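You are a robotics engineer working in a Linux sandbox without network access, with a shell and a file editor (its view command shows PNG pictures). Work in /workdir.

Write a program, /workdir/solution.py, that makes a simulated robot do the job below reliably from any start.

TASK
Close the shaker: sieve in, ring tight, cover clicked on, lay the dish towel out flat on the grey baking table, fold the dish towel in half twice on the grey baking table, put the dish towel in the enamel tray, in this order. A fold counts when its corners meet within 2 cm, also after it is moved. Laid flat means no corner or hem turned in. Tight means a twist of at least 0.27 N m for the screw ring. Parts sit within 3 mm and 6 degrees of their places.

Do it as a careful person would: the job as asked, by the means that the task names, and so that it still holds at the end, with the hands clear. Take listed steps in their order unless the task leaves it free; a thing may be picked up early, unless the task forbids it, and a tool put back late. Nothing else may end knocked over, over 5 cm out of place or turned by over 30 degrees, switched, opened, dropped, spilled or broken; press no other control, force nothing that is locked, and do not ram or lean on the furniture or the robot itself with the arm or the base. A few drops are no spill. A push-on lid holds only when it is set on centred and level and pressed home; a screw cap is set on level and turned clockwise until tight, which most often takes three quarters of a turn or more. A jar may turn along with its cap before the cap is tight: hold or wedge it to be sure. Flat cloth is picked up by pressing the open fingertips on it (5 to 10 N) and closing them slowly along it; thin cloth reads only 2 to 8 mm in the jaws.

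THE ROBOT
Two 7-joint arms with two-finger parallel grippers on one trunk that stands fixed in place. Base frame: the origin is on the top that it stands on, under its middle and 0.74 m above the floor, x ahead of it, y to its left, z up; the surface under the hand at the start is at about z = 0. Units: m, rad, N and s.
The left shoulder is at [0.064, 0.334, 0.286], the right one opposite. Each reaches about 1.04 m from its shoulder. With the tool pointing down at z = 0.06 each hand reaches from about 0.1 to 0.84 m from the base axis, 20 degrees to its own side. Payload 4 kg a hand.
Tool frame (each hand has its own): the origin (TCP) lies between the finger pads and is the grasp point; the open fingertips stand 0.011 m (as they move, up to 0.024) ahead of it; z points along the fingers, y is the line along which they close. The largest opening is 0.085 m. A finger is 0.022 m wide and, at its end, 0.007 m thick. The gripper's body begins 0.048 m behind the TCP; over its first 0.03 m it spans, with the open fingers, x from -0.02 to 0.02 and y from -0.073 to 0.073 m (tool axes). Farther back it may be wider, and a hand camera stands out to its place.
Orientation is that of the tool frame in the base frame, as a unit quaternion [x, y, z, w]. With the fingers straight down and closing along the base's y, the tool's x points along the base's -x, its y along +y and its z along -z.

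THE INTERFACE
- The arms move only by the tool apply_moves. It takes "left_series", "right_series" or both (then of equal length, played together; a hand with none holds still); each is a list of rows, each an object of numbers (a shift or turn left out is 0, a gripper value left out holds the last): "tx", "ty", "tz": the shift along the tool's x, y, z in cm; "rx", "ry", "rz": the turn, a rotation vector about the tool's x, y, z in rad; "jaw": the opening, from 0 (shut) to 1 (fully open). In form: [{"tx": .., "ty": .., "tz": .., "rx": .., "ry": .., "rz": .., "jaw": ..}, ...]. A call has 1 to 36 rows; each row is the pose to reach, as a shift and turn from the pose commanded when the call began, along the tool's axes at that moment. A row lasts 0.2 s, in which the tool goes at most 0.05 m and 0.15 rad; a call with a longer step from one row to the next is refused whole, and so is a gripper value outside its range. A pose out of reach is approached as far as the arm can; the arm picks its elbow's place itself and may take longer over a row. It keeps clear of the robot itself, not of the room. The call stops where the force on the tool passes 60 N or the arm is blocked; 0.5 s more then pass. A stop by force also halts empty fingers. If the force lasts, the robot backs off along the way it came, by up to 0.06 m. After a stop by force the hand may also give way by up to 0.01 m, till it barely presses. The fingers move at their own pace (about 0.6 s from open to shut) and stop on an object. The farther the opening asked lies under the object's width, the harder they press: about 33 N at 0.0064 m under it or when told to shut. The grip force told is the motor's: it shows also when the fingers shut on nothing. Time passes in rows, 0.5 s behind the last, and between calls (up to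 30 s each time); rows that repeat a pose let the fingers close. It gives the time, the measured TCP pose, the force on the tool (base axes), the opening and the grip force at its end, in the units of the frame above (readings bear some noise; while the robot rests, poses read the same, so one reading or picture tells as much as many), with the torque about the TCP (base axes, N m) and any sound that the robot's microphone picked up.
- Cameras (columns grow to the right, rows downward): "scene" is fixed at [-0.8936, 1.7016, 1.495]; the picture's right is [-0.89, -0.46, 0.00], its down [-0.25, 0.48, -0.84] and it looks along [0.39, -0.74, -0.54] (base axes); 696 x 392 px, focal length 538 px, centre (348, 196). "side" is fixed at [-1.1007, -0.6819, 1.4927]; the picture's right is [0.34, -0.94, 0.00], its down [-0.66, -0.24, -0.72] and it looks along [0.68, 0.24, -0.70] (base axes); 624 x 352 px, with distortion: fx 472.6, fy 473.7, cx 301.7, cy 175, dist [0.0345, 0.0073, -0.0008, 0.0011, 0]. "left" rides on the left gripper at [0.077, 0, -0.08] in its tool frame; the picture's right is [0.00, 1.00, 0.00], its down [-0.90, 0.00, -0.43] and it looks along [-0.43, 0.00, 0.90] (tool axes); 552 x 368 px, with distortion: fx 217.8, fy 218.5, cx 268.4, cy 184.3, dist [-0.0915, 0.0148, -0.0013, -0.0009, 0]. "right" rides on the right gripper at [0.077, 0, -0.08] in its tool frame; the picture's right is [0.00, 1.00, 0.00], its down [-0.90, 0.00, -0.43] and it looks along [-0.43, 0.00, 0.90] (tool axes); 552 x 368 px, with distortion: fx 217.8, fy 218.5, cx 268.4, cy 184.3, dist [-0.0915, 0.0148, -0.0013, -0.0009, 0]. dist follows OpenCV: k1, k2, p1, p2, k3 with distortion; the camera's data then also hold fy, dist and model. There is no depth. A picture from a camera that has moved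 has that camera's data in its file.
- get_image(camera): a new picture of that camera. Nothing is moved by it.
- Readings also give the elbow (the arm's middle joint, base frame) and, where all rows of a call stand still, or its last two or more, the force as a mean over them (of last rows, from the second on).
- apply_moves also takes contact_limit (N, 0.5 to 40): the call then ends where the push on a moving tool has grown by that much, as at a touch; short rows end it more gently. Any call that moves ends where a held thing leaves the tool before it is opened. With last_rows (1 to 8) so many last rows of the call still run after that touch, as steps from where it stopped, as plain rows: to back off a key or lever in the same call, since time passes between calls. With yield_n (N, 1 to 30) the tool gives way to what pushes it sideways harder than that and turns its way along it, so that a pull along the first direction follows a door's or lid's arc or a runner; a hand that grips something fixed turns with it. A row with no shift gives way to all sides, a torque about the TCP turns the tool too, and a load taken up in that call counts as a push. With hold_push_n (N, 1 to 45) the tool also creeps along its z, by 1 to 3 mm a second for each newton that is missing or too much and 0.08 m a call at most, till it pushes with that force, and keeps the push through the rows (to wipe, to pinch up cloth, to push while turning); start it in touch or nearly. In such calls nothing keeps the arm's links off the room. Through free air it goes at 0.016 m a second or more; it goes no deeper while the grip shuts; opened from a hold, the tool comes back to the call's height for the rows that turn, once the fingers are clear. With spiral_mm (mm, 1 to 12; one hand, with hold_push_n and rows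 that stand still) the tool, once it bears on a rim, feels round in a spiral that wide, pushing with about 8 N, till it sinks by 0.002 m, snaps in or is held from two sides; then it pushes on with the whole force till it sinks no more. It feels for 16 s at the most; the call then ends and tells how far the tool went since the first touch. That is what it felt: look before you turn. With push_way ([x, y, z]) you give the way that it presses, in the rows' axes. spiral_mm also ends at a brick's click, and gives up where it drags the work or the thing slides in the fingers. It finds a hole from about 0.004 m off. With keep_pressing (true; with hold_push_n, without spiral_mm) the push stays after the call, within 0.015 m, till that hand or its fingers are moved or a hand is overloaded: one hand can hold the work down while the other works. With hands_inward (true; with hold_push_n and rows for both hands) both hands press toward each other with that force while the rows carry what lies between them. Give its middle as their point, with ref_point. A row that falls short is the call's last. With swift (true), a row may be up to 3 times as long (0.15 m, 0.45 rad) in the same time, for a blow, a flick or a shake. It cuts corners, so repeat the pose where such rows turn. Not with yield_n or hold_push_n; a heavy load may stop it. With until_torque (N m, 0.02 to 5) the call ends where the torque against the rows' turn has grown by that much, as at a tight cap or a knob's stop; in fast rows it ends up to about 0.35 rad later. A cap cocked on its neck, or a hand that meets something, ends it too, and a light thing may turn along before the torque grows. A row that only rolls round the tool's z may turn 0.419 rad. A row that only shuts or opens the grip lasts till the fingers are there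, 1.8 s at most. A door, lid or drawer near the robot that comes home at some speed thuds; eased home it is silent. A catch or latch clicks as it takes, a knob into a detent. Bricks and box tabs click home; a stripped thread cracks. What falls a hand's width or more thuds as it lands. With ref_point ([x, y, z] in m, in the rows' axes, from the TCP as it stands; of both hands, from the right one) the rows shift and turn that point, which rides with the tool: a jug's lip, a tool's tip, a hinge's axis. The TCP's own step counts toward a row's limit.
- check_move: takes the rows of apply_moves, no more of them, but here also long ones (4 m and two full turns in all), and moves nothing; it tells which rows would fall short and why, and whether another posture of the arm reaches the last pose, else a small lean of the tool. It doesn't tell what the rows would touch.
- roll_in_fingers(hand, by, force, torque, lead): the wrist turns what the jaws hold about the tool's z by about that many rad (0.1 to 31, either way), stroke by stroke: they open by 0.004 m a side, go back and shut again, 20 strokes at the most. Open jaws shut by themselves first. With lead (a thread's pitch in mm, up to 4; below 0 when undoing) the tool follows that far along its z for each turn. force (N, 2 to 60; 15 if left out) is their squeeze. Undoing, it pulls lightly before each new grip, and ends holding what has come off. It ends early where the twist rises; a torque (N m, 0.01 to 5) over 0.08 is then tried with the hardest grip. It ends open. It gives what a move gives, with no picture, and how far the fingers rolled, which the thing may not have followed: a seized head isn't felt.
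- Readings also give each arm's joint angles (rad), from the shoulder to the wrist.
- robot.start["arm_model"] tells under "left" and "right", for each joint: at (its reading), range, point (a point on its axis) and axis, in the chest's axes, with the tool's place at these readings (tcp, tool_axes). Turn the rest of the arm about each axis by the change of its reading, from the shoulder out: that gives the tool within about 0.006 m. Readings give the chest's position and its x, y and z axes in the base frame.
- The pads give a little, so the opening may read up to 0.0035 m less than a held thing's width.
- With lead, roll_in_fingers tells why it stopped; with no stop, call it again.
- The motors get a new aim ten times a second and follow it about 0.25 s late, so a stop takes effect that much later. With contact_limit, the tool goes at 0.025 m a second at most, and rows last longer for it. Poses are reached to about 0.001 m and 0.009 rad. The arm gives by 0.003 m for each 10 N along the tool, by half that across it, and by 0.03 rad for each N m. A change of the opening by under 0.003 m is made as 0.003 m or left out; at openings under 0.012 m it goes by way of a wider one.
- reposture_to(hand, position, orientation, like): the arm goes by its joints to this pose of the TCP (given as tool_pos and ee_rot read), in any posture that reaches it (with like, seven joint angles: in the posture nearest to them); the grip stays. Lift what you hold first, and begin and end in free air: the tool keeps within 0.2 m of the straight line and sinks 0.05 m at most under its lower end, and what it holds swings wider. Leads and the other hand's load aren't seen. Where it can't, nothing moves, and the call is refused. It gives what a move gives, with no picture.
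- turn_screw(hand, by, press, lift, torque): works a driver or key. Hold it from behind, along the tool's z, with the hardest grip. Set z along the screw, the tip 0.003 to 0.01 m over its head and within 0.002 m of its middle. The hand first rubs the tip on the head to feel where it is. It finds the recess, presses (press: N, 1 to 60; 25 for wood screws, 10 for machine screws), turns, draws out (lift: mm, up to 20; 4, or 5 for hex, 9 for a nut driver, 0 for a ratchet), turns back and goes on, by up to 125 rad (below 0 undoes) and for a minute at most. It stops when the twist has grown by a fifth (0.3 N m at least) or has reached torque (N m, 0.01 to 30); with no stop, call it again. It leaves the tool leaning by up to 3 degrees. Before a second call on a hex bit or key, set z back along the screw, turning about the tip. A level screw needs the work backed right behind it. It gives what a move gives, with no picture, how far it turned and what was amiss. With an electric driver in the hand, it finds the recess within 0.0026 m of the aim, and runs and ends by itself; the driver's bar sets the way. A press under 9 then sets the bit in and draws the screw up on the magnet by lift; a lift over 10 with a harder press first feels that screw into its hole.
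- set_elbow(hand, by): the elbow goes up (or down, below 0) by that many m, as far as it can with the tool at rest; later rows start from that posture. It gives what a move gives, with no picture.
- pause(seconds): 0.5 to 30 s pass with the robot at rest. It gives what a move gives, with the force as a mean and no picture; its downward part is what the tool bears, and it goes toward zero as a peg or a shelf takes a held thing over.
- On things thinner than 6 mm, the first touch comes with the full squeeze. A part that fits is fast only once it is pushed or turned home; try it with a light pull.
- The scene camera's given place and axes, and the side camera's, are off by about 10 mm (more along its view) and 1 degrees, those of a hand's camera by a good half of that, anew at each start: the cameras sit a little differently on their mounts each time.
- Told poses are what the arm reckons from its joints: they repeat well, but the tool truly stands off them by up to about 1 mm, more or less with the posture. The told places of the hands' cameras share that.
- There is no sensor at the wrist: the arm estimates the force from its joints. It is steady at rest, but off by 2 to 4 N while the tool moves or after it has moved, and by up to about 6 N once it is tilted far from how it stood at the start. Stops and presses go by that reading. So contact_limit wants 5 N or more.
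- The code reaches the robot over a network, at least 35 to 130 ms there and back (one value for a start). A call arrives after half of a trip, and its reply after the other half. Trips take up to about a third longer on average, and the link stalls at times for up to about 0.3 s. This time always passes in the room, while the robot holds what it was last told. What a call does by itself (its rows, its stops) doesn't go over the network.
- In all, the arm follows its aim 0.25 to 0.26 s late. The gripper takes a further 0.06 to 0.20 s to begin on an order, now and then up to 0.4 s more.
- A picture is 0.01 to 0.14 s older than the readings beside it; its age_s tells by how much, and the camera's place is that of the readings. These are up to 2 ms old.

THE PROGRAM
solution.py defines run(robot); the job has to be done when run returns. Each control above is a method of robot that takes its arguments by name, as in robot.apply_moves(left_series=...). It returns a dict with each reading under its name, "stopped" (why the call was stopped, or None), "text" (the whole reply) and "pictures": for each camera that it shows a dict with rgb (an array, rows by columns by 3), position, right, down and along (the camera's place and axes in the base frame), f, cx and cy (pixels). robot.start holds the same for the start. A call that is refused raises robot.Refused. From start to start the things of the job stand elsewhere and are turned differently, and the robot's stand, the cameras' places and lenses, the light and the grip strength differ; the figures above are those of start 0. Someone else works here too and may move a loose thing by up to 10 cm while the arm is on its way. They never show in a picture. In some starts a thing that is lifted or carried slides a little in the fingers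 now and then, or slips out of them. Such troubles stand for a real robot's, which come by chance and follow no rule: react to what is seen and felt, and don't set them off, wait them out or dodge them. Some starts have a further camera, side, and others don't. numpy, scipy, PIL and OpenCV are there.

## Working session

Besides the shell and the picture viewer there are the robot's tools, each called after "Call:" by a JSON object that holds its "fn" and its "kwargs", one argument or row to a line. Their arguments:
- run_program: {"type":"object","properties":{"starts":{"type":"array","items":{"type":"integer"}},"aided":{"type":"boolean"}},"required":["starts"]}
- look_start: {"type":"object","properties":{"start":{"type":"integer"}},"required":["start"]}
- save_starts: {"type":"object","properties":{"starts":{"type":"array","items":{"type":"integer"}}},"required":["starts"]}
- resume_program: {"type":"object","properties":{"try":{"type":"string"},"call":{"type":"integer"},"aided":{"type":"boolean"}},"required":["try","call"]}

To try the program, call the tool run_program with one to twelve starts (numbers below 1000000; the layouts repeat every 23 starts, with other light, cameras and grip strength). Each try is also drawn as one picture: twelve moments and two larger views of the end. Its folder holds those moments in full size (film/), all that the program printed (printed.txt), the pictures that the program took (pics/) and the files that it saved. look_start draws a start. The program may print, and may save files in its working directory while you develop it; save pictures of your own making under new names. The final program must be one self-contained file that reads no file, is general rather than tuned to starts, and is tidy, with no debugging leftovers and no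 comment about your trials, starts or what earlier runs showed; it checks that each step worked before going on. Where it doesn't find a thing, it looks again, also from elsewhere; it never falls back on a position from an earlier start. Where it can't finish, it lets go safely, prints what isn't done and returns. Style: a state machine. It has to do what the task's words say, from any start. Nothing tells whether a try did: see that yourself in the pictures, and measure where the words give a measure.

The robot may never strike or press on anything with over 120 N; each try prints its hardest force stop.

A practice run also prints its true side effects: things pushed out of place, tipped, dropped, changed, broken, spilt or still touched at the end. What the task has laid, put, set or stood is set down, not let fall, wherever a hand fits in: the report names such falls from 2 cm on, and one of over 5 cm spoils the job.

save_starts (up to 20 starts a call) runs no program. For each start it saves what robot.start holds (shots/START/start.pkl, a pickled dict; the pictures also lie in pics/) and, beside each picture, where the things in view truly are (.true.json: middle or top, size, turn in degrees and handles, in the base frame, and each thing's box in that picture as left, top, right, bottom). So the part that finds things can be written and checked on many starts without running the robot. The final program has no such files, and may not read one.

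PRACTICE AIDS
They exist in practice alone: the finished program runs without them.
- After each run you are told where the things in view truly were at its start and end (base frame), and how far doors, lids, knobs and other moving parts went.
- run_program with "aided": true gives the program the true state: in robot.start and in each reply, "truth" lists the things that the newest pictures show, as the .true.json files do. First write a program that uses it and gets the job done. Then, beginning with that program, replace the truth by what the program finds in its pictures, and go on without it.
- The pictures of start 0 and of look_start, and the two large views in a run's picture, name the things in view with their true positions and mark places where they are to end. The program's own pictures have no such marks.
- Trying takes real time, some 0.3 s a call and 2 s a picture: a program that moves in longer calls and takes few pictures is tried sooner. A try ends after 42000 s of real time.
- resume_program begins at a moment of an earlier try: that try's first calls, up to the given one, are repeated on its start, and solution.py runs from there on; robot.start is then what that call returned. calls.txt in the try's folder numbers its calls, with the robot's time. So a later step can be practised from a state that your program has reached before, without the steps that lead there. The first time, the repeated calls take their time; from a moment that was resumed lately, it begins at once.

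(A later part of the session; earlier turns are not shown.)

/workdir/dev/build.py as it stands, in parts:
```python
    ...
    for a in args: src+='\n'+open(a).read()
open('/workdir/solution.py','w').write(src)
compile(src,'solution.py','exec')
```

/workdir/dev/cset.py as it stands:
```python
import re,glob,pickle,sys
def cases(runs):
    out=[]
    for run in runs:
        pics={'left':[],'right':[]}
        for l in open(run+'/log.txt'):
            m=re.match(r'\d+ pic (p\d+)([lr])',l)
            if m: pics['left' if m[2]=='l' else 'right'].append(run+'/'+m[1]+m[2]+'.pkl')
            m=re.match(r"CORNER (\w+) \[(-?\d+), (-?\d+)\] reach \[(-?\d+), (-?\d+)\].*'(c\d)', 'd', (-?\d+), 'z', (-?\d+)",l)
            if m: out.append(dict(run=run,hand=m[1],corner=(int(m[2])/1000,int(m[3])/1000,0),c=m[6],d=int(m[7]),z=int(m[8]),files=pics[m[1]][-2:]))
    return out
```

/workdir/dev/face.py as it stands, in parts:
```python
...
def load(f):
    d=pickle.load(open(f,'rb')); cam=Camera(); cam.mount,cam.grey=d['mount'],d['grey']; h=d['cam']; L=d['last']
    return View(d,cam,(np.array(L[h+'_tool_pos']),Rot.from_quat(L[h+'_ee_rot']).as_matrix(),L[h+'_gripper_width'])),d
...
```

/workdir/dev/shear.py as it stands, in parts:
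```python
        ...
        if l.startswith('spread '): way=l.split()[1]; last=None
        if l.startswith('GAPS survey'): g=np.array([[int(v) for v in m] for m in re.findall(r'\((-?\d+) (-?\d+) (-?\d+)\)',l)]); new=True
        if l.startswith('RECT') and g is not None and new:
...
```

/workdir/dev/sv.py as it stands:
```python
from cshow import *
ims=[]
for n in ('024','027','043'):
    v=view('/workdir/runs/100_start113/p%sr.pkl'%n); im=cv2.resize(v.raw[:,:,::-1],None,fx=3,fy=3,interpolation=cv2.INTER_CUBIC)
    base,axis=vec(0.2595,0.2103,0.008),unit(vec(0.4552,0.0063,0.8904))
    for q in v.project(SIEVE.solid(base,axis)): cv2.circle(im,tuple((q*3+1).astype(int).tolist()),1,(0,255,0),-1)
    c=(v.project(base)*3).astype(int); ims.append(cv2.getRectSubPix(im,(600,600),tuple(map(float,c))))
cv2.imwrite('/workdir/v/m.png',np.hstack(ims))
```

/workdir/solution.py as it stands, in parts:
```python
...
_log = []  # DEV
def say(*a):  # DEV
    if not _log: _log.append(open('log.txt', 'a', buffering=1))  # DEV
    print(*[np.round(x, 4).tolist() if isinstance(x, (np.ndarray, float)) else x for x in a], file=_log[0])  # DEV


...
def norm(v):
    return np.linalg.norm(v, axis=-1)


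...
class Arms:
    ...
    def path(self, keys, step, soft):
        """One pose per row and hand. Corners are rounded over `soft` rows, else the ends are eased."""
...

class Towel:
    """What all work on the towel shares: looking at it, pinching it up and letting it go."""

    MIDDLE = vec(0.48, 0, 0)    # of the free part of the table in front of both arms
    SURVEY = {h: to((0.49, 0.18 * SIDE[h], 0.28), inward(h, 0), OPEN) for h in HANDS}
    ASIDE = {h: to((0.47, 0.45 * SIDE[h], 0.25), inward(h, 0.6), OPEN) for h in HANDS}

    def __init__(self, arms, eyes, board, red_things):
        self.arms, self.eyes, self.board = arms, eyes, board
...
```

```bash
cd /workdir; for d in runs/111_*; do echo -n "${d:14} "; grep STATE $d/log.txt | awk '{n=$2; if($3!="call") n=n"_"$3; if (n!="inspect") printf "%s@%d ", substr(n,1,3) (n~/_/? substr(n,index(n,"_"),3):""), $NF; if(n=="first_fold") exit}'; echo; done; cat dev/t.py; grep -v pic runs/111_start203/log.txt | cut -c1-250 | head -12; grep -B7 -A3 "FAILED untangle" runs/111_start204/log.txt | grep -v pic | cut -c1-220 | head -14; grep -B4 "too near" runs/111_start200/log.txt | cut -c1-200; grep -n -A22 "^def cloth_near" src/e_sight.py; grep -n -A16 "^def stagger" src/e_sight.py
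```

```text
200 tur_to@0 unt@17 unt@78 spr@145 ins_co@183 smo@183 ins_co@221 spr@221 ins_co@254 smo@254 ins_co@296 squ_up@296 ins_co@311 squ_up@311 ins_co@327 fir_fo@327 
201 tur_to@0 unt@17 spr@133 spr@175 ins_co@212 smo@212 ins_co@253 spr@253 ins_co@279 smo@279 ins_co@314 squ_up@314 ins_co@330 fir_fo@330 
202 tur_to@0 unt@27 spr@103 ins_co@139 smo@139 ins_co@170 squ_up@170 ins_co@186 squ_up@186 ins_co@202 fir_fo@202 
203 tur_to@0 tur_to@6 tur_to@10 tur_to@14 
204 tur_to@0 unt@17 spr@92 ins_co@134 smo@134 ins_co@173 spr@173 ins_co@199 smo@199 ins_co@281 squ_up@281 ins_co@297 fir_fo@297 
205 tur_to@34 unt@66 spr@137 spr@171 ins_co@203 smo@203 ins_co@249 spr@249 ins_co@278 smo@278 ins_co@321 squ_up@321 ins_co@338 fir_fo@338 
206 tur_to@0 unt@17 spr@93 spr@128 spr@158 spr@191 spr@216 ins_co@244 smo@244 ins_co@290 squ_up@290 ins_co@306 squ_up@306 ins_co@321 squ_up@321 ins_co@337 fir_fo@337 
207 tur_to@0 unt@16 unt@67 spr@113 ins_co@149 smo@149 spr@195 ins_co@225 smo@225 ins_co@277 spr@277 ins_co@312 smo@312 ins_co@357 fir_fo@357 
208 tur_to@0 unt@17 spr@91 spr@129 ins_co@161 smo@161 ins_co@202 spr@202 ins_co@236 smo@236 ins_co@276 spr@276 ins_co@311 smo@311 ins_co@354 fir_fo@354 
209 tur_to@0 unt@17 spr@94 ins_co@132 smo@132 ins_co@168 squ_up@168 ins_co@184 fir_fo@184 
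210 tur_to@0 unt@17 spr@89 ins_co@126 smo@126 ins_co@202 spr@202 spr@224 ins_co@257 smo@257 ins_co@291 squ_up@291 ins_co@307 fir_fo@307 
211 tur_to@0 unt@16 spr@101 spr@132 spr@171 ins_co@210 smo@210 ins_co@254 spr@254 ins_co@280 smo@280 ins_co@332 squ_up@332 ins_co@349 fir_fo@349 
class V:
    inset=(0.02,0.03)[start_no()%2]; gap=1
def run(robot):
    job=setup(robot); job.until=560
    def away():
        if job.arms.reading['time']<290: raise Failed('once more')
        return job.put_away()
    job.states['put away']=State(away,6,8,'inspect')
    job.run('turn to towel')
STATE turn to towel call 0 t 0.0
1 apply t=1.6(2) l [0.4544, -0.074, 0.2791] F[0.5, 0.7, 1.0] w0.0853 g0 r [0.4278, -0.458, 0.2802] F[-1.3, -0.9, -0.9] w0.0853 g0
2 repos t=5.0(4) r [0.4899, -0.18, 0.2799] F[-2.4, 1.1, 0.9] w0.0853 g0
3 reposture_to REFUSED it found no way there; nothing moved
FAILED turn to towel reposture_to was refused: it found no way there; nothing moved
4 apply t=6.6(2) l [0.4544, -0.074, 0.2796] F[0.5, 0.7, 0.9] w0.0396 g0 r [0.4899, -0.1799, 0.2799] F[-2.4, 1.0, 0.9] w0.0403 g0
STATE turn to towel call 4 t 6.6
5 apply t=8.0(2) l [0.4542, -0.0742, 0.2806] F[0.4, 0.1, 0.4] w0.0853 g0 r [0.4899, -0.1799, 0.2798] F[-2.3, 1.0, 0.9] w0.0850 g0
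6 repos t=8.8(2) r [0.4899, -0.1799, 0.2798] F[-2.3, 1.0, 0.9] w0.0850 g0
7 reposture_to REFUSED it found no way there; nothing moved
FAILED turn to towel reposture_to was refused: it found no way there; nothing moved
8 apply t=10.4(2) l [0.4542, -0.0742, 0.2806] F[0.6, 0.3, 0.3] w0.0396 g0 r [0.4899, -0.1799, 0.2798] F[-2.3, 1.0, 0.8] w0.0403 g0
325 apply t=514.6(25) l [0.3995, 0.0364, 0.0252] F[1.1, 0.7, 8.5] w0.0032 g3
GAPS shut (478 -77 3) (629 210 6) (401 34 16) (601 -312 9) 01:324 32:399 03:265 12:288 02:135 13:522 0.53
327 apply t=516.0(16) l [0.398, 0.0378, 0.046] F[1.7, -0.5, 0.1] w0.0016 g32
328 apply t=516.7(6) r [0.4702, -0.4499, 0.2498] F[1.9, 1.5, 1.7] w0.0851 g0
329 apply t=521.2(47) l [0.4434, 0.0445, 0.3658] F[0.5, -1.0, -1.4] w0.0016 g33
330 apply t=524.3(33) l [0.468, 0.0301, 0.4862] F[2.1, -0.2, -2.8] w0.0016 g32
    | left hand out of reach, approached as far as the arm can: row 9 (row 9: joint 3, 7 at its end (1 is at the shoulder); short by 0.02 m and 0.035 rad)
FAILED untangle a pose was out of reach
331 apply t=525.5(9) l [0.4677, 0.0302, 0.4869] F[2.1, -0.2, -2.8] w0.0016 g32 r [0.4703, -0.4498, 0.25] F[1.6, 1.4, 1.5] w0.0397 g0
332 apply t=526.8(9) r [0.4703, -0.4502, 0.2507] F[2.0, 0.5, 1.3] w0.0848 g0
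333 apply t=528.1(13) l [0.4658, 0.0867, 0.3964] F[1.3, -0.6, 1.0] w0.0016 g33
31 apply t=59.0(7) l [0.5494, 0.1148, 0.045] F[0.9, 0.8, 0.3] w0.0048 g6
32 apply t=60.3(9) r [0.4674, -0.4011, 0.0402] F[-0.2, 2.3, 1.0] w0.0396 g0
33 apply t=61.3(5) r [0.4678, -0.4014, 0.0998] F[-0.5, 0.1, 0.1] w0.0396 g0
34 apply t=63.0(10) r [0.4699, -0.4506, 0.25] F[-0.8, 1.4, -1.4] w0.0847 g0
FAILED untangle the left hand would come too near the furniture
186:def cloth_near(view, corner, out, solids):
187-    """The cloth that a close view shows round a corner: how far each point lies ahead of it along `out`, and aside."""
188-    ahead, aside = np.mgrid[-0.06:0.03:0.0005, -0.06:0.06:0.0005]
189-    pixels = view.project(corner + Z * 0.001 + ahead[..., None] * out + aside[..., None] * np.cross(Z, out))
190-    seen = sample(view.clear(solids), pixels) > 0.99
191-    near = cv2.dilate((sample(dye(view), pixels) > 0.4).astype(np.uint8), disc(24)) > 0
192-    warmth = sample(view.redness + view.yellowness, pixels)
193-    if (seen & ~near).any():
194-        warmth -= np.median(warmth[seen & ~near])
195-    cloth = (warmth > np.maximum(0.1, 0.4 * cv2.dilate(warmth, disc(3)))) & near & seen
196-    cloth = cv2.morphologyEx(cloth.astype(np.uint8), cv2.MORPH_OPEN, disc(2))
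197-    for patch in blobs(cv2.morphologyEx(cloth, cv2.MORPH_CLOSE, disc(10))):
198-        return ahead[patch], aside[patch]
199-    raise Failed("the towel's corner is not in view")
200-
201-
202-def nose(ahead, aside):
203-    """How far the cloth reaches out at a corner, and how much it lacks there of filling a right angle."""
204-    reach = ahead.max()
205-    end = ahead > reach - 0.016
206-    return reach, ((ahead + aside)[end].max() + (ahead - aside)[end].max()) / 2 - reach
207-
208-
209:def stagger(ahead, aside):
210-    """How far apart the corners of a stack lie: those that stick out farthest toward either side."""
211-    points = np.c_[ahead, aside][ahead > ahead.max() - 0.03]
212-    return norm(np.subtract(*[points[np.argmax(points @ (1, slant))] for slant in (-0.58, 0.58)]))
213-
214-
215-class Tray:
216-    """The enamel tray, found as a rectangle of its size that is creamier than the table."""
217-
218-    HALF, RIM = vec(0.155, 0.125), 0.028
219-
220-    def __init__(self, views):
221-        plan, cell = Plan(views, (0.2, -0.62), (0.264, 0.3), height=self.RIM), 3
222-        cream = np.clip((cv2.blur(plan.yellow, (5, 5)) - np.percentile(plan.yellow[plan.seen], 40)) / 0.025 - 1, -1, 1)
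223-        votes = (cream * (plan.seen & ~cv2.dilate((plan.dye > 0.15).astype(np.uint8), disc(12)).astype(bool)))[::cell, ::cell]
224-        grid, fits = np.moveaxis(np.mgrid[-80:81, -80:81], 0, -1) * cell * 0.001, []
225-        for yaw in np.radians(np.arange(-90, 90, 2)):
```

```bash
cd /workdir; cat > /tmp/st.py <<'E'
import sys,re,pickle,numpy as np,cv2,importlib.util
sys.path.insert(0,'/workdir')
src=open('/workdir/solution.py').read()
g={}
import os; os.chdir('/tmp')
exec(src[:src.index('class Towel:')].replace("say(","(lambda *a:0)(").replace("def (lambda *a:0)(","def say("),g)
os.chdir('/workdir')
ims=[]
for d in sys.argv[1:]:
    L=open(d+'/log.txt').read().split('\n')
    for i,l in enumerate(L):
        if l.startswith('GAPS survey'): gl=l
        if l.startswith('STAGGER'):
            n=[x for x in L[i-3:i] if ' pic ' in x][-1].split()[-1]
            im=cv2.imread(f'{d}/{n}.png'); h,w=im.shape[:2]
            c=im[100:270,170:370]; c=cv2.resize(c,None,fx=2.2,fy=2.2,interpolation=cv2.INTER_CUBIC)
            cv2.putText(c,d[5:]+' '+l[7:11],(4,14),0,0.5,(0,255,255),1)
            cv2.putText(c,gl[12:gl.index(' 01:')],(4,360),0,0.42,(0,255,255),1)
            ims.append(c)
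while len(ims)%4: ims.append(ims[0]*0)
cv2.imwrite('/tmp/m.png',np.vstack([np.hstack(ims[i:i+4]) for i in range(0,len(ims),4)]))
E
python3 /tmp/st.py runs/111_*; grep -h -E "GAPS (survey|towed)" runs/111_start205/log.txt runs/111_start206/log.txt runs/111_start210/log.txt | grep -E " 0.2[0-9]$" | cut -c1-140; tail -n 4 runs/111_start205/log.txt | cut -c1-200
```

```text
GAPS survey (545 66 1) (538 74 1) (535 77 9) (537 74 16) 01:10 32:7 03:18 12:9 02:16 13:15 0.26
GAPS towed (214 -512 5) (196 -513 5) (192 -514 12) (197 -519 20) 01:18 32:10 03:23 12:8 02:23 13:16 0.25
GAPS survey (215 -512 5) (196 -513 5) (193 -514 12) (197 -518 20) 01:19 32:9 03:24 12:7 02:23 13:15 0.26
GAPS survey (588 -168 1) (404 -71 1) (528 -269 31) (464 -371 1) 01:208 32:124 03:237 12:235 02:121 13:305 0.28
GAPS survey (535 76 9) (526 87 11) (523 83 1) (505 34 1) 01:14 32:52 03:52 12:11 02:16 13:57 0.27
GAPS towed (295 -612 15) (296 -597 21) (294 -596 7) (301 -609 6) 01:16 32:14 03:11 12:14 02:17 13:19 0.25
GAPS survey (296 -612 15) (297 -597 21) (295 -597 7) (301 -609 6) 01:16 32:13 03:10 12:14 02:17 13:19 0.27
GAPS survey (535 76 9) (531 85 11) (522 79 3) (532 75 2) 01:10 32:10 03:7 12:13 02:14 13:13 0.26
GAPS towed (257 -537 19) (255 -528 22) (255 -530 9) (267 -536 9) 01:9 32:13 03:14 12:13 02:12 13:19 0.26
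GAPS survey (257 -537 18) (255 -528 21) (255 -530 9) (267 -536 9) 01:9 32:13 03:13 12:12 02:11 13:18 0.27
TRAY [0.179, -0.641, 0.0] 28 0.6601
RECT [[114, -779], [304, -651], [206, -513], [12, -671]] sides [229, 169, 251, 148] bulge 8 skew -10 blunt [5, 7, 15, 2]
INSIDE 0.0056 True
TRAY [0.179, -0.641, 0.0] 28 0.6601
```

View /tmp/m.png

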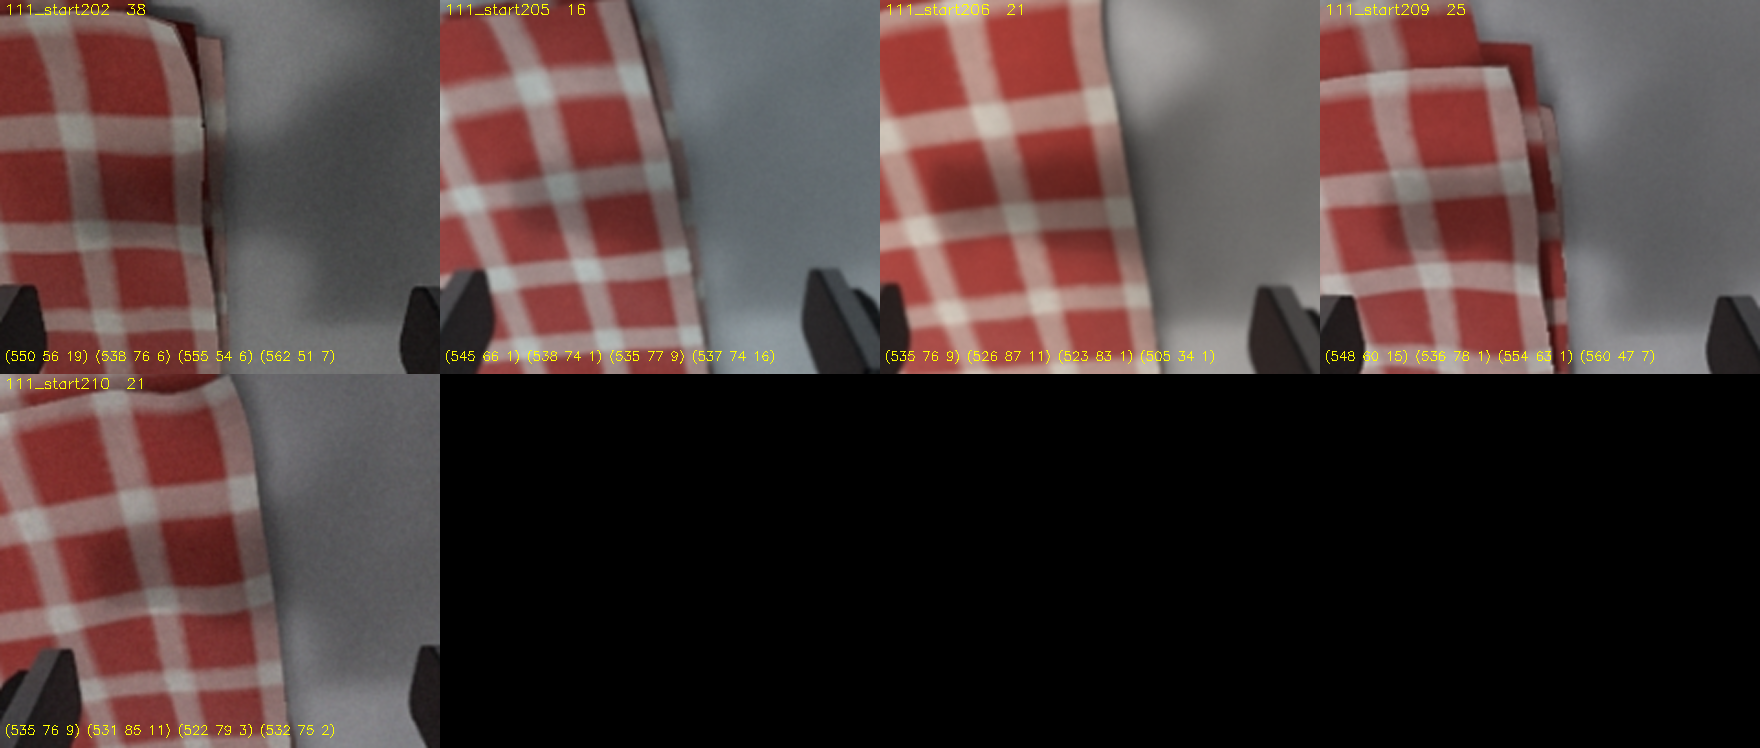

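```bash
cd /workdir; sed -i 's/c=im\[100:270,170:370\]; c=cv2.resize(c,None,fx=2.2,fy=2.2/c=im[45:165,190:320]; c=cv2.resize(c,None,fx=2.6,fy=2.6/; s/(4,360),0,0.42/(2,305),0,0.36/; s/%4/%5/; s/i:i+4\]/i:i+5]/; s/len(ims),4)/len(ims),5)/' /tmp/st.py; python3 /tmp/st.py runs/111_*
```

```text
(no output)
```

View /tmp/m.png

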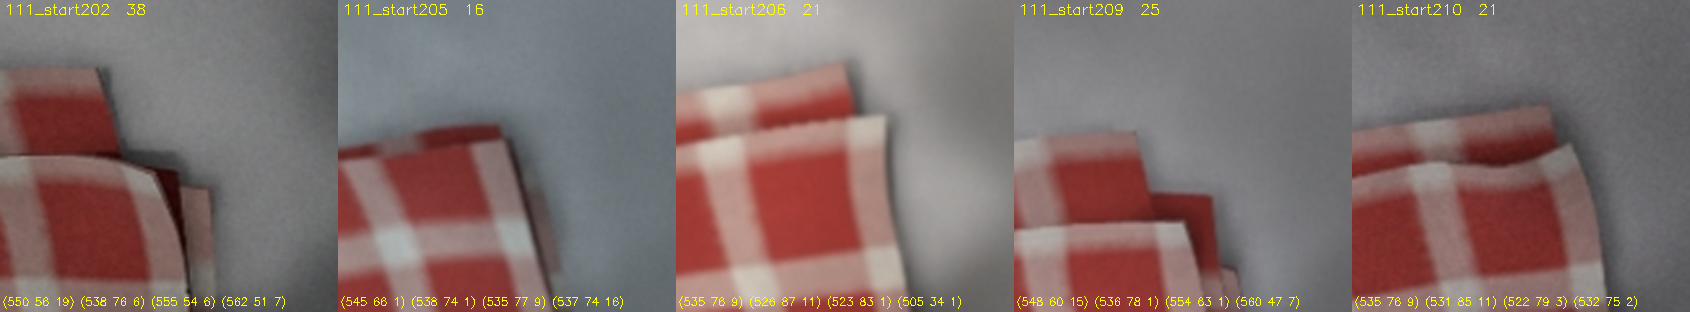

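```bash
cd /workdir; sed -n 1,18p dev/hooks.py | cut -c1-220 | grep -A4 "def keep"; grep -n -A22 "def section" src/e_sight.py; grep -n -A8 "^class View" src/b_view.py; for d in runs/099_* runs/100_* runs/101_* runs/110_* runs/111_*; do paste <(grep ^CENTRED $d/log.txt | sed 's/.*\] \[//; s/[],]//g' | awk 'NF==4{printf "%.1f\n", 2*($4+$1-$2-$3)}') <(python3 dev/diff.py $d | grep init | awk '{print $1, $5, $7, ($5-$7)/2}'); done | awk '{printf "%s:%s/%s  ", substr($2,1,3) substr($2,10), $1, $5}'
```

```text
def keep(arms, camera, picture, cam=None, tag=''):
    name='p%03d%s'%(arms.calls,camera[0])
    d=dict(picture); d['last']={k:v for k,v in arms.reading.items() if k not in('pictures','arm_model')}; d['truth']=arms.truth; d['cam']=camera
    if cam: d['mount']=cam.mount.copy(); d['grey']=cam.grey
    pickle.dump(d,open(name+'.pkl','wb'))
59:    def section(self, place, across, inside):
60-        """Across a strip of the towel that begins at a place: the offsets of its middle and of the nearest pale stripe."""
61-        offsets, depths = np.arange(-0.2, 0.2, 0.0005), np.arange(0.008, 0.05, 0.001)
62-        points = place + offsets[:, None, None] * across + depths[:, None] * inside
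63-        seen = self.at(self.seen, points)
64-        profile = (self.at(self.dye, points) * seen).sum(axis=1) / np.maximum(seen.sum(axis=1), 1)
65-        dyed, bell = offsets[profile > 0.12], np.cos(np.clip(offsets / CHECK, -1, 1) * PI / 2) ** 2
66-        if not len(dyed) or abs(np.ptp(dyed) - SHORT) > 0.03:
67-            raise Failed("the towel's width is not in view")
68-        say('WIDTH', mm(dyed[[0, -1]]))  # DEV
69-        return (dyed[0] + dyed[-1]) / 2, np.angle(-(profile * bell) @ np.exp(2j * PI * offsets / CHECK)) * CHECK / (2 * PI)
70-
71-    def towel(self):
72-        """The cells that the towel covers: its checks, with the pale stripes between them closed."""
73-        dyed = self.dye > np.maximum(0.1, 0.45 * cv2.dilate(self.dye, disc(3)))
74-        dyed = cv2.morphologyEx(dyed.astype(np.uint8), cv2.MORPH_OPEN, np.ones((3, 3)))
75-        dyed &= cv2.dilate((self.dye > 0.45).astype(np.uint8), disc(16))
76-        patches = blobs(cv2.morphologyEx(dyed, cv2.MORPH_CLOSE, disc(9)), 6000)
77-        if not patches:
78-            raise Failed('the towel is not in view')
79-        return patches[0]
80-
81-
11:class View:
12-    """One picture, with its geometry and its colours relative to the grey table."""
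13-
14-    def __init__(self, picture, camera, tool=None, load=None):
15-        self.camera, self.tool, self.load = camera, tool, load
16-        self.told = np.array(picture['position'], float)
17-        self.told_axes = Rot.from_matrix(np.column_stack([picture[k] for k in ('right', 'down', 'along')])).as_matrix()
18-        self.focal = vec(picture['f'], picture.get('fy', picture['f']))
19-        self.centre = vec(picture['cx'], picture['cy'])
0994:-4.0/-4.5  100100:-4.6/15  100107:3.8/-18  100107:3.0/-11  100109:-4.4/-17.5  100120:1.8/-14  101201:6.0/-8.5  101202:1.6/4  101205:5.2/0.5  101206:5.8/-6.5  101208:6.8/-6  101210:-1.2/2.5  101210:-8.8/4  101211:-10.0/-10.5  110211:0.2/3  111200:4.4/-1  111201:6.6/11.5  111202:11.6/3  111202:3.2/0  111204:0.4/5  111205:8.0/-2.5  111206:1.6/3.5  111207:-0.6/-1.5  111208:2.4/4.5  111209:-5.8/-1  111209:-8.2/5  111210:1.0/1  111211:1.4/0.5  
```

```bash
cd /workdir; cat > /tmp/w.py <<'E'
import sys,re,numpy as np,glob
for d in sorted(glob.glob('runs/10[01]_*')+glob.glob('runs/11[01]_*')):
    L=open(d+'/log.txt').read().split('\n'); W=[]; on=False
    for l in L:
        m=re.match(r'GAPS (\w+) (\(.*\)) 01',l)
        if m: c=np.array([[int(v) for v in p.split()] for p in re.findall(r'\(([-\d ]+)\)',m.group(2))])
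        if l.startswith('WIDTH'): W.append(np.ptp(eval(l[6:])))
        if l.startswith('CENTRED'): on=True
        if l.startswith('LINE') and on:
            on=False; r=np.array(eval('['+l[5:].replace('] [','],[')+']'))
            far=np.argsort(-c[:,0]); up=(0,3) if c[[0,3],2].sum()>c[[1,2],2].sum() else (1,2)
            FU=[i for i in far[:2] if i in up][0]; FL=[i for i in far[:2] if i not in up][0]; NU=[i for i in far[2:] if i in up][0]; NL=[i for i in far[2:] if i not in up][0]
            print(d[5:8]+d[14:],'dW',W[-1]-W[-2] if len(W)>1 else '','s',(c[FL,0]-c[FU,0]-c[NU,0]+c[NL,0])/2,'errU',r[1,0]-(c[FU,0]+c[NU,0])/2,'errL',r[1,0]-(c[FL,0]+c[NL,0])/2,'dy',c[FL,1]-c[FU,1],c[NL,1]-c[NU,1],'up',up[0],FU)
E
python3 /tmp/w.py; cat > /tmp/st2.py <<'E'
import sys,pickle,numpy as np,os
src=open('/workdir/solution.py').read(); g={}
os.chdir('/tmp'); exec(src[:src.index('class Towel:')],g); os.chdir('/workdir')
class Cam: pass
for d in sys.argv[1:]:
    L=open(d+'/log.txt').read().split('\n')
    for i,l in enumerate(L):
        if l.startswith('GAPS survey'): gl=l
        if l.startswith('STAGGER'):
            n=[x for x in L[i-3:i] if ' pic ' in x][-1].split()[-1]; p=pickle.load(open(f'{d}/{n}.pkl','rb'))
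            corner,out=map(np.array,eval('['+l[l.index('['):].replace('] [','],[')+']'))
            exec(open('/tmp/mkview.py').read())
            a,s=g['cloth_near'](view,corner/1000,out,[]); P=np.c_[a,s][a>a.max()-0.03]
            print(d[5:],[round(1000*np.linalg.norm(np.subtract(*[P[np.argmax(P@(1,k))] for k in(-sl,sl)]))) for sl in(0.3,0.4,0.5,0.58)],gl[gl.index(' 01:'):])
E
grep -n -i "View(" dev/face.py dev/cset.py dev/sv.py | head -3; grep -n -B3 -A1 "View(" dev/face.py | cut -c1-260
```

```text
100100 dW 1 s 15.0 errU 7.0 errL -8.0 dy -8 16 up 0 3
100107 dW 0 s -18.0 errU -12.0 errL 6.0 dy 17 -3 up 0 0
100107 dW -4 s -11.0 errU -1.5 errL 9.5 dy 16 5 up 0 0
100109 dW 1 s -17.5 errU -7.0 errL 10.5 dy 14 1 up 0 0
100120 dW -3 s -14.0 errU -5.0 errL 9.0 dy 14 6 up 0 0
101201 dW 1 s -8.5 errU -5.5 errL 3.0 dy 2 3 up 0 0
101202 dW 3 s 4.0 errU -0.5 errL -4.5 dy -2 2 up 0 3
101205 dW -5 s 0.5 errU -0.5 errL -1.0 dy -1 4 up 0 3
101206 dW -2 s -6.5 errU -5.0 errL 1.5 dy 5 2 up 0 0
101208 dW -8 s -6.0 errU -7.5 errL -1.5 dy 2 3 up 0 0
101210 dW 4 s 2.5 errU -2.5 errL -5.0 dy 2 7 up 0 3
101210 dW 14 s 4.0 errU -2.0 errL -6.0 dy -2 11 up 0 3
101211 dW 4 s -10.5 errU -4.0 errL 6.5 dy 0 4 up 0 0
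110211 dW -5 s 3.0 errU 0.5 errL -2.5 dy 1 4 up 0 0
111200 dW -6 s -1.0 errU 0.0 errL 1.0 dy -1 -2 up 0 3
111201 dW 6 s 11.5 errU -1.5 errL -13.0 dy 4 3 up 0 0
111202 dW 0 s 3.0 errU 0.5 errL -2.5 dy 0 4 up 0 3
111202 dW -2 s 0.0 errU -6.5 errL -6.5 dy 2 11 up 0 0
111204 dW 0 s 5.0 errU 1.0 errL -4.0 dy -1 19 up 0 3
111205 dW -5 s -2.5 errU -3.0 errL -0.5 dy 2 5 up 0 3
111206 dW 2 s 3.5 errU -2.0 errL -5.5 dy 2 6 up 0 0
111207 dW 6 s -1.5 errU -1.5 errL 0.0 dy 18 4 up 0 0
111208 dW -5 s 4.5 errU -3.5 errL -8.0 dy 1 4 up 0 0
111209 dW -1 s -1.0 errU -0.5 errL 0.5 dy -1 5 up 0 0
111209 dW 1 s 5.0 errU -3.5 errL -8.5 dy 0 2 up 0 0
111210 dW 2 s 1.0 errU -2.0 errL -3.0 dy 1 5 up 0 0
111211 dW 2 s 0.5 errU -2.5 errL -3.0 dy 6 2 up 0 0
dev/face.py:8:    return View(d,cam,(np.array(L[h+'_tool_pos']),Rot.from_quat(L[h+'_ee_rot']).as_matrix(),L[h+'_gripper_width'])),d
dev/sv.py:4:    v=view('/workdir/runs/100_start113/p%sr.pkl'%n); im=cv2.resize(v.raw[:,:,::-1],None,fx=3,fy=3,interpolation=cv2.INTER_CUBIC)
5-S.say=lambda *a:None
6-def load(f):
7-    d=pickle.load(open(f,'rb')); cam=Camera(); cam.mount,cam.grey=d['mount'],d['grey']; h=d['cam']; L=d['last']
8:    return View(d,cam,(np.array(L[h+'_tool_pos']),Rot.from_quat(L[h+'_ee_rot']).as_matrix(),L[h+'_gripper_width'])),d
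9-def stripe_depth(o,start,end):
```

```bash
cd /workdir; cat > /tmp/mkview.py <<'E'
cam=g['Camera'](); cam.mount,cam.grey=p['mount'],p['grey']; h=p['cam']; LL=p['last']
view=g['View'](p,cam,(np.array(LL[h+'_tool_pos']),g['Rot'].from_quat(LL[h+'_ee_rot']).as_matrix(),LL[h+'_gripper_width']))
E
python3 /tmp/st2.py runs/111_*; grep -h -A0 WIDTH runs/100_start100/log.txt runs/100_start107/log.txt runs/111_start201/log.txt runs/111_start210/log.txt | tr '\n' ' '; sed -n 25,58p src/e_sight.py; grep -n "^CHECK" src/*
```

```text
111_start202 [36, 36, 38, 38]  01:26 32:7 03:17 12:27 02:14 13:34 0.27
111_start205 [6, 6, 8, 16]  01:10 32:7 03:18 12:9 02:16 13:15 0.26
111_start206 [0, 0, 3, 21]  01:14 32:52 03:52 12:11 02:16 13:57 0.27
111_start209 [23, 23, 25, 25]  01:25 32:18 03:19 12:23 02:15 13:39 0.28
111_start210 [0, 0, 21, 21]  01:10 32:10 03:7 12:13 02:14 13:13 0.26
WIDTH [-172, 169] -- WIDTH [-172, 170] -- WIDTH [-168, 169] -- WIDTH [-168, 169] -- WIDTH [-172, 169] -- WIDTH [-166, 171] -- WIDTH [-170, 176] -- WIDTH [-172, 180] -- WIDTH [-165, 174] -- WIDTH [-169, 172] 
class Plan:
    """Views joined into a map of a level plane, with a pixel to the millimetre (rows along x, columns along y)."""

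    def __init__(self, views, centre, reach, solids=(), height=0.002):
        self.origin = vec(centre[0] - reach[0], centre[1] - reach[1], height)
        cells = np.moveaxis(np.mgrid[:int(2000 * reach[0]), :int(2000 * reach[1])], 0, -1)
        points = self.world(cells)
        self.dye, self.level, self.yellow, best = (np.zeros(cells.shape[:2], np.float32) for _ in range(4))
        for view in views:
            coarse = view.project(self.world(np.moveaxis(np.mgrid[1.5:len(cells):4, 1.5:cells.shape[1]:4], 0, -1)))
            pixels = cv2.resize(coarse.astype(np.float32), None, fx=4, fy=4)[:len(cells), :cells.shape[1]]
            pixels = np.pad(pixels, [(0, n - m) for n, m in zip(cells.shape, pixels.shape)], 'edge')
            sharpness = (sample(view.clear(solids, 4), pixels) > 0.99) * (view.place[2] - height) / norm(points - view.place) ** 3
            better = sharpness > best
            for target, image in ((self.dye, dye(view)), (self.level, view.level), (self.yellow, view.yellowness)):
                target[better] = sample(image, pixels)[better]
            best = np.maximum(best, sharpness)
        self.seen = best > 0

    def world(self, cells):
        return self.origin + np.concatenate([cells * 0.001, np.zeros(np.shape(cells)[:-1] + (1,))], axis=-1)

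    def at(self, image, points):
        return sample(image.astype(np.float32), (points - self.origin)[..., 1::-1] * 1000)

    def grain(self, points, way):
        """How well the checks round these points run along and across a direction, from -1 to 1."""
        smooth = cv2.GaussianBlur(self.dye, (0, 0), 1.5)
        slope = (cv2.Sobel(smooth, -1, 0, 1) + 1j * cv2.Sobel(smooth, -1, 1, 0)) * np.exp(-1j * heading(way))
        power = np.abs(slope) ** 2 * cv2.erode(self.seen.astype(np.uint8), disc(5))
        fit, misfit = (self.at(cv2.blur(power * wave(4 * np.angle(slope)), (36, 36)), points) for wave in (np.cos, np.sin))
        return fit / (np.hypot(fit, misfit) + 1e-3)

src/e_sight.py:6:CHECK = 0.035                   # from one of its stripes to the next
```

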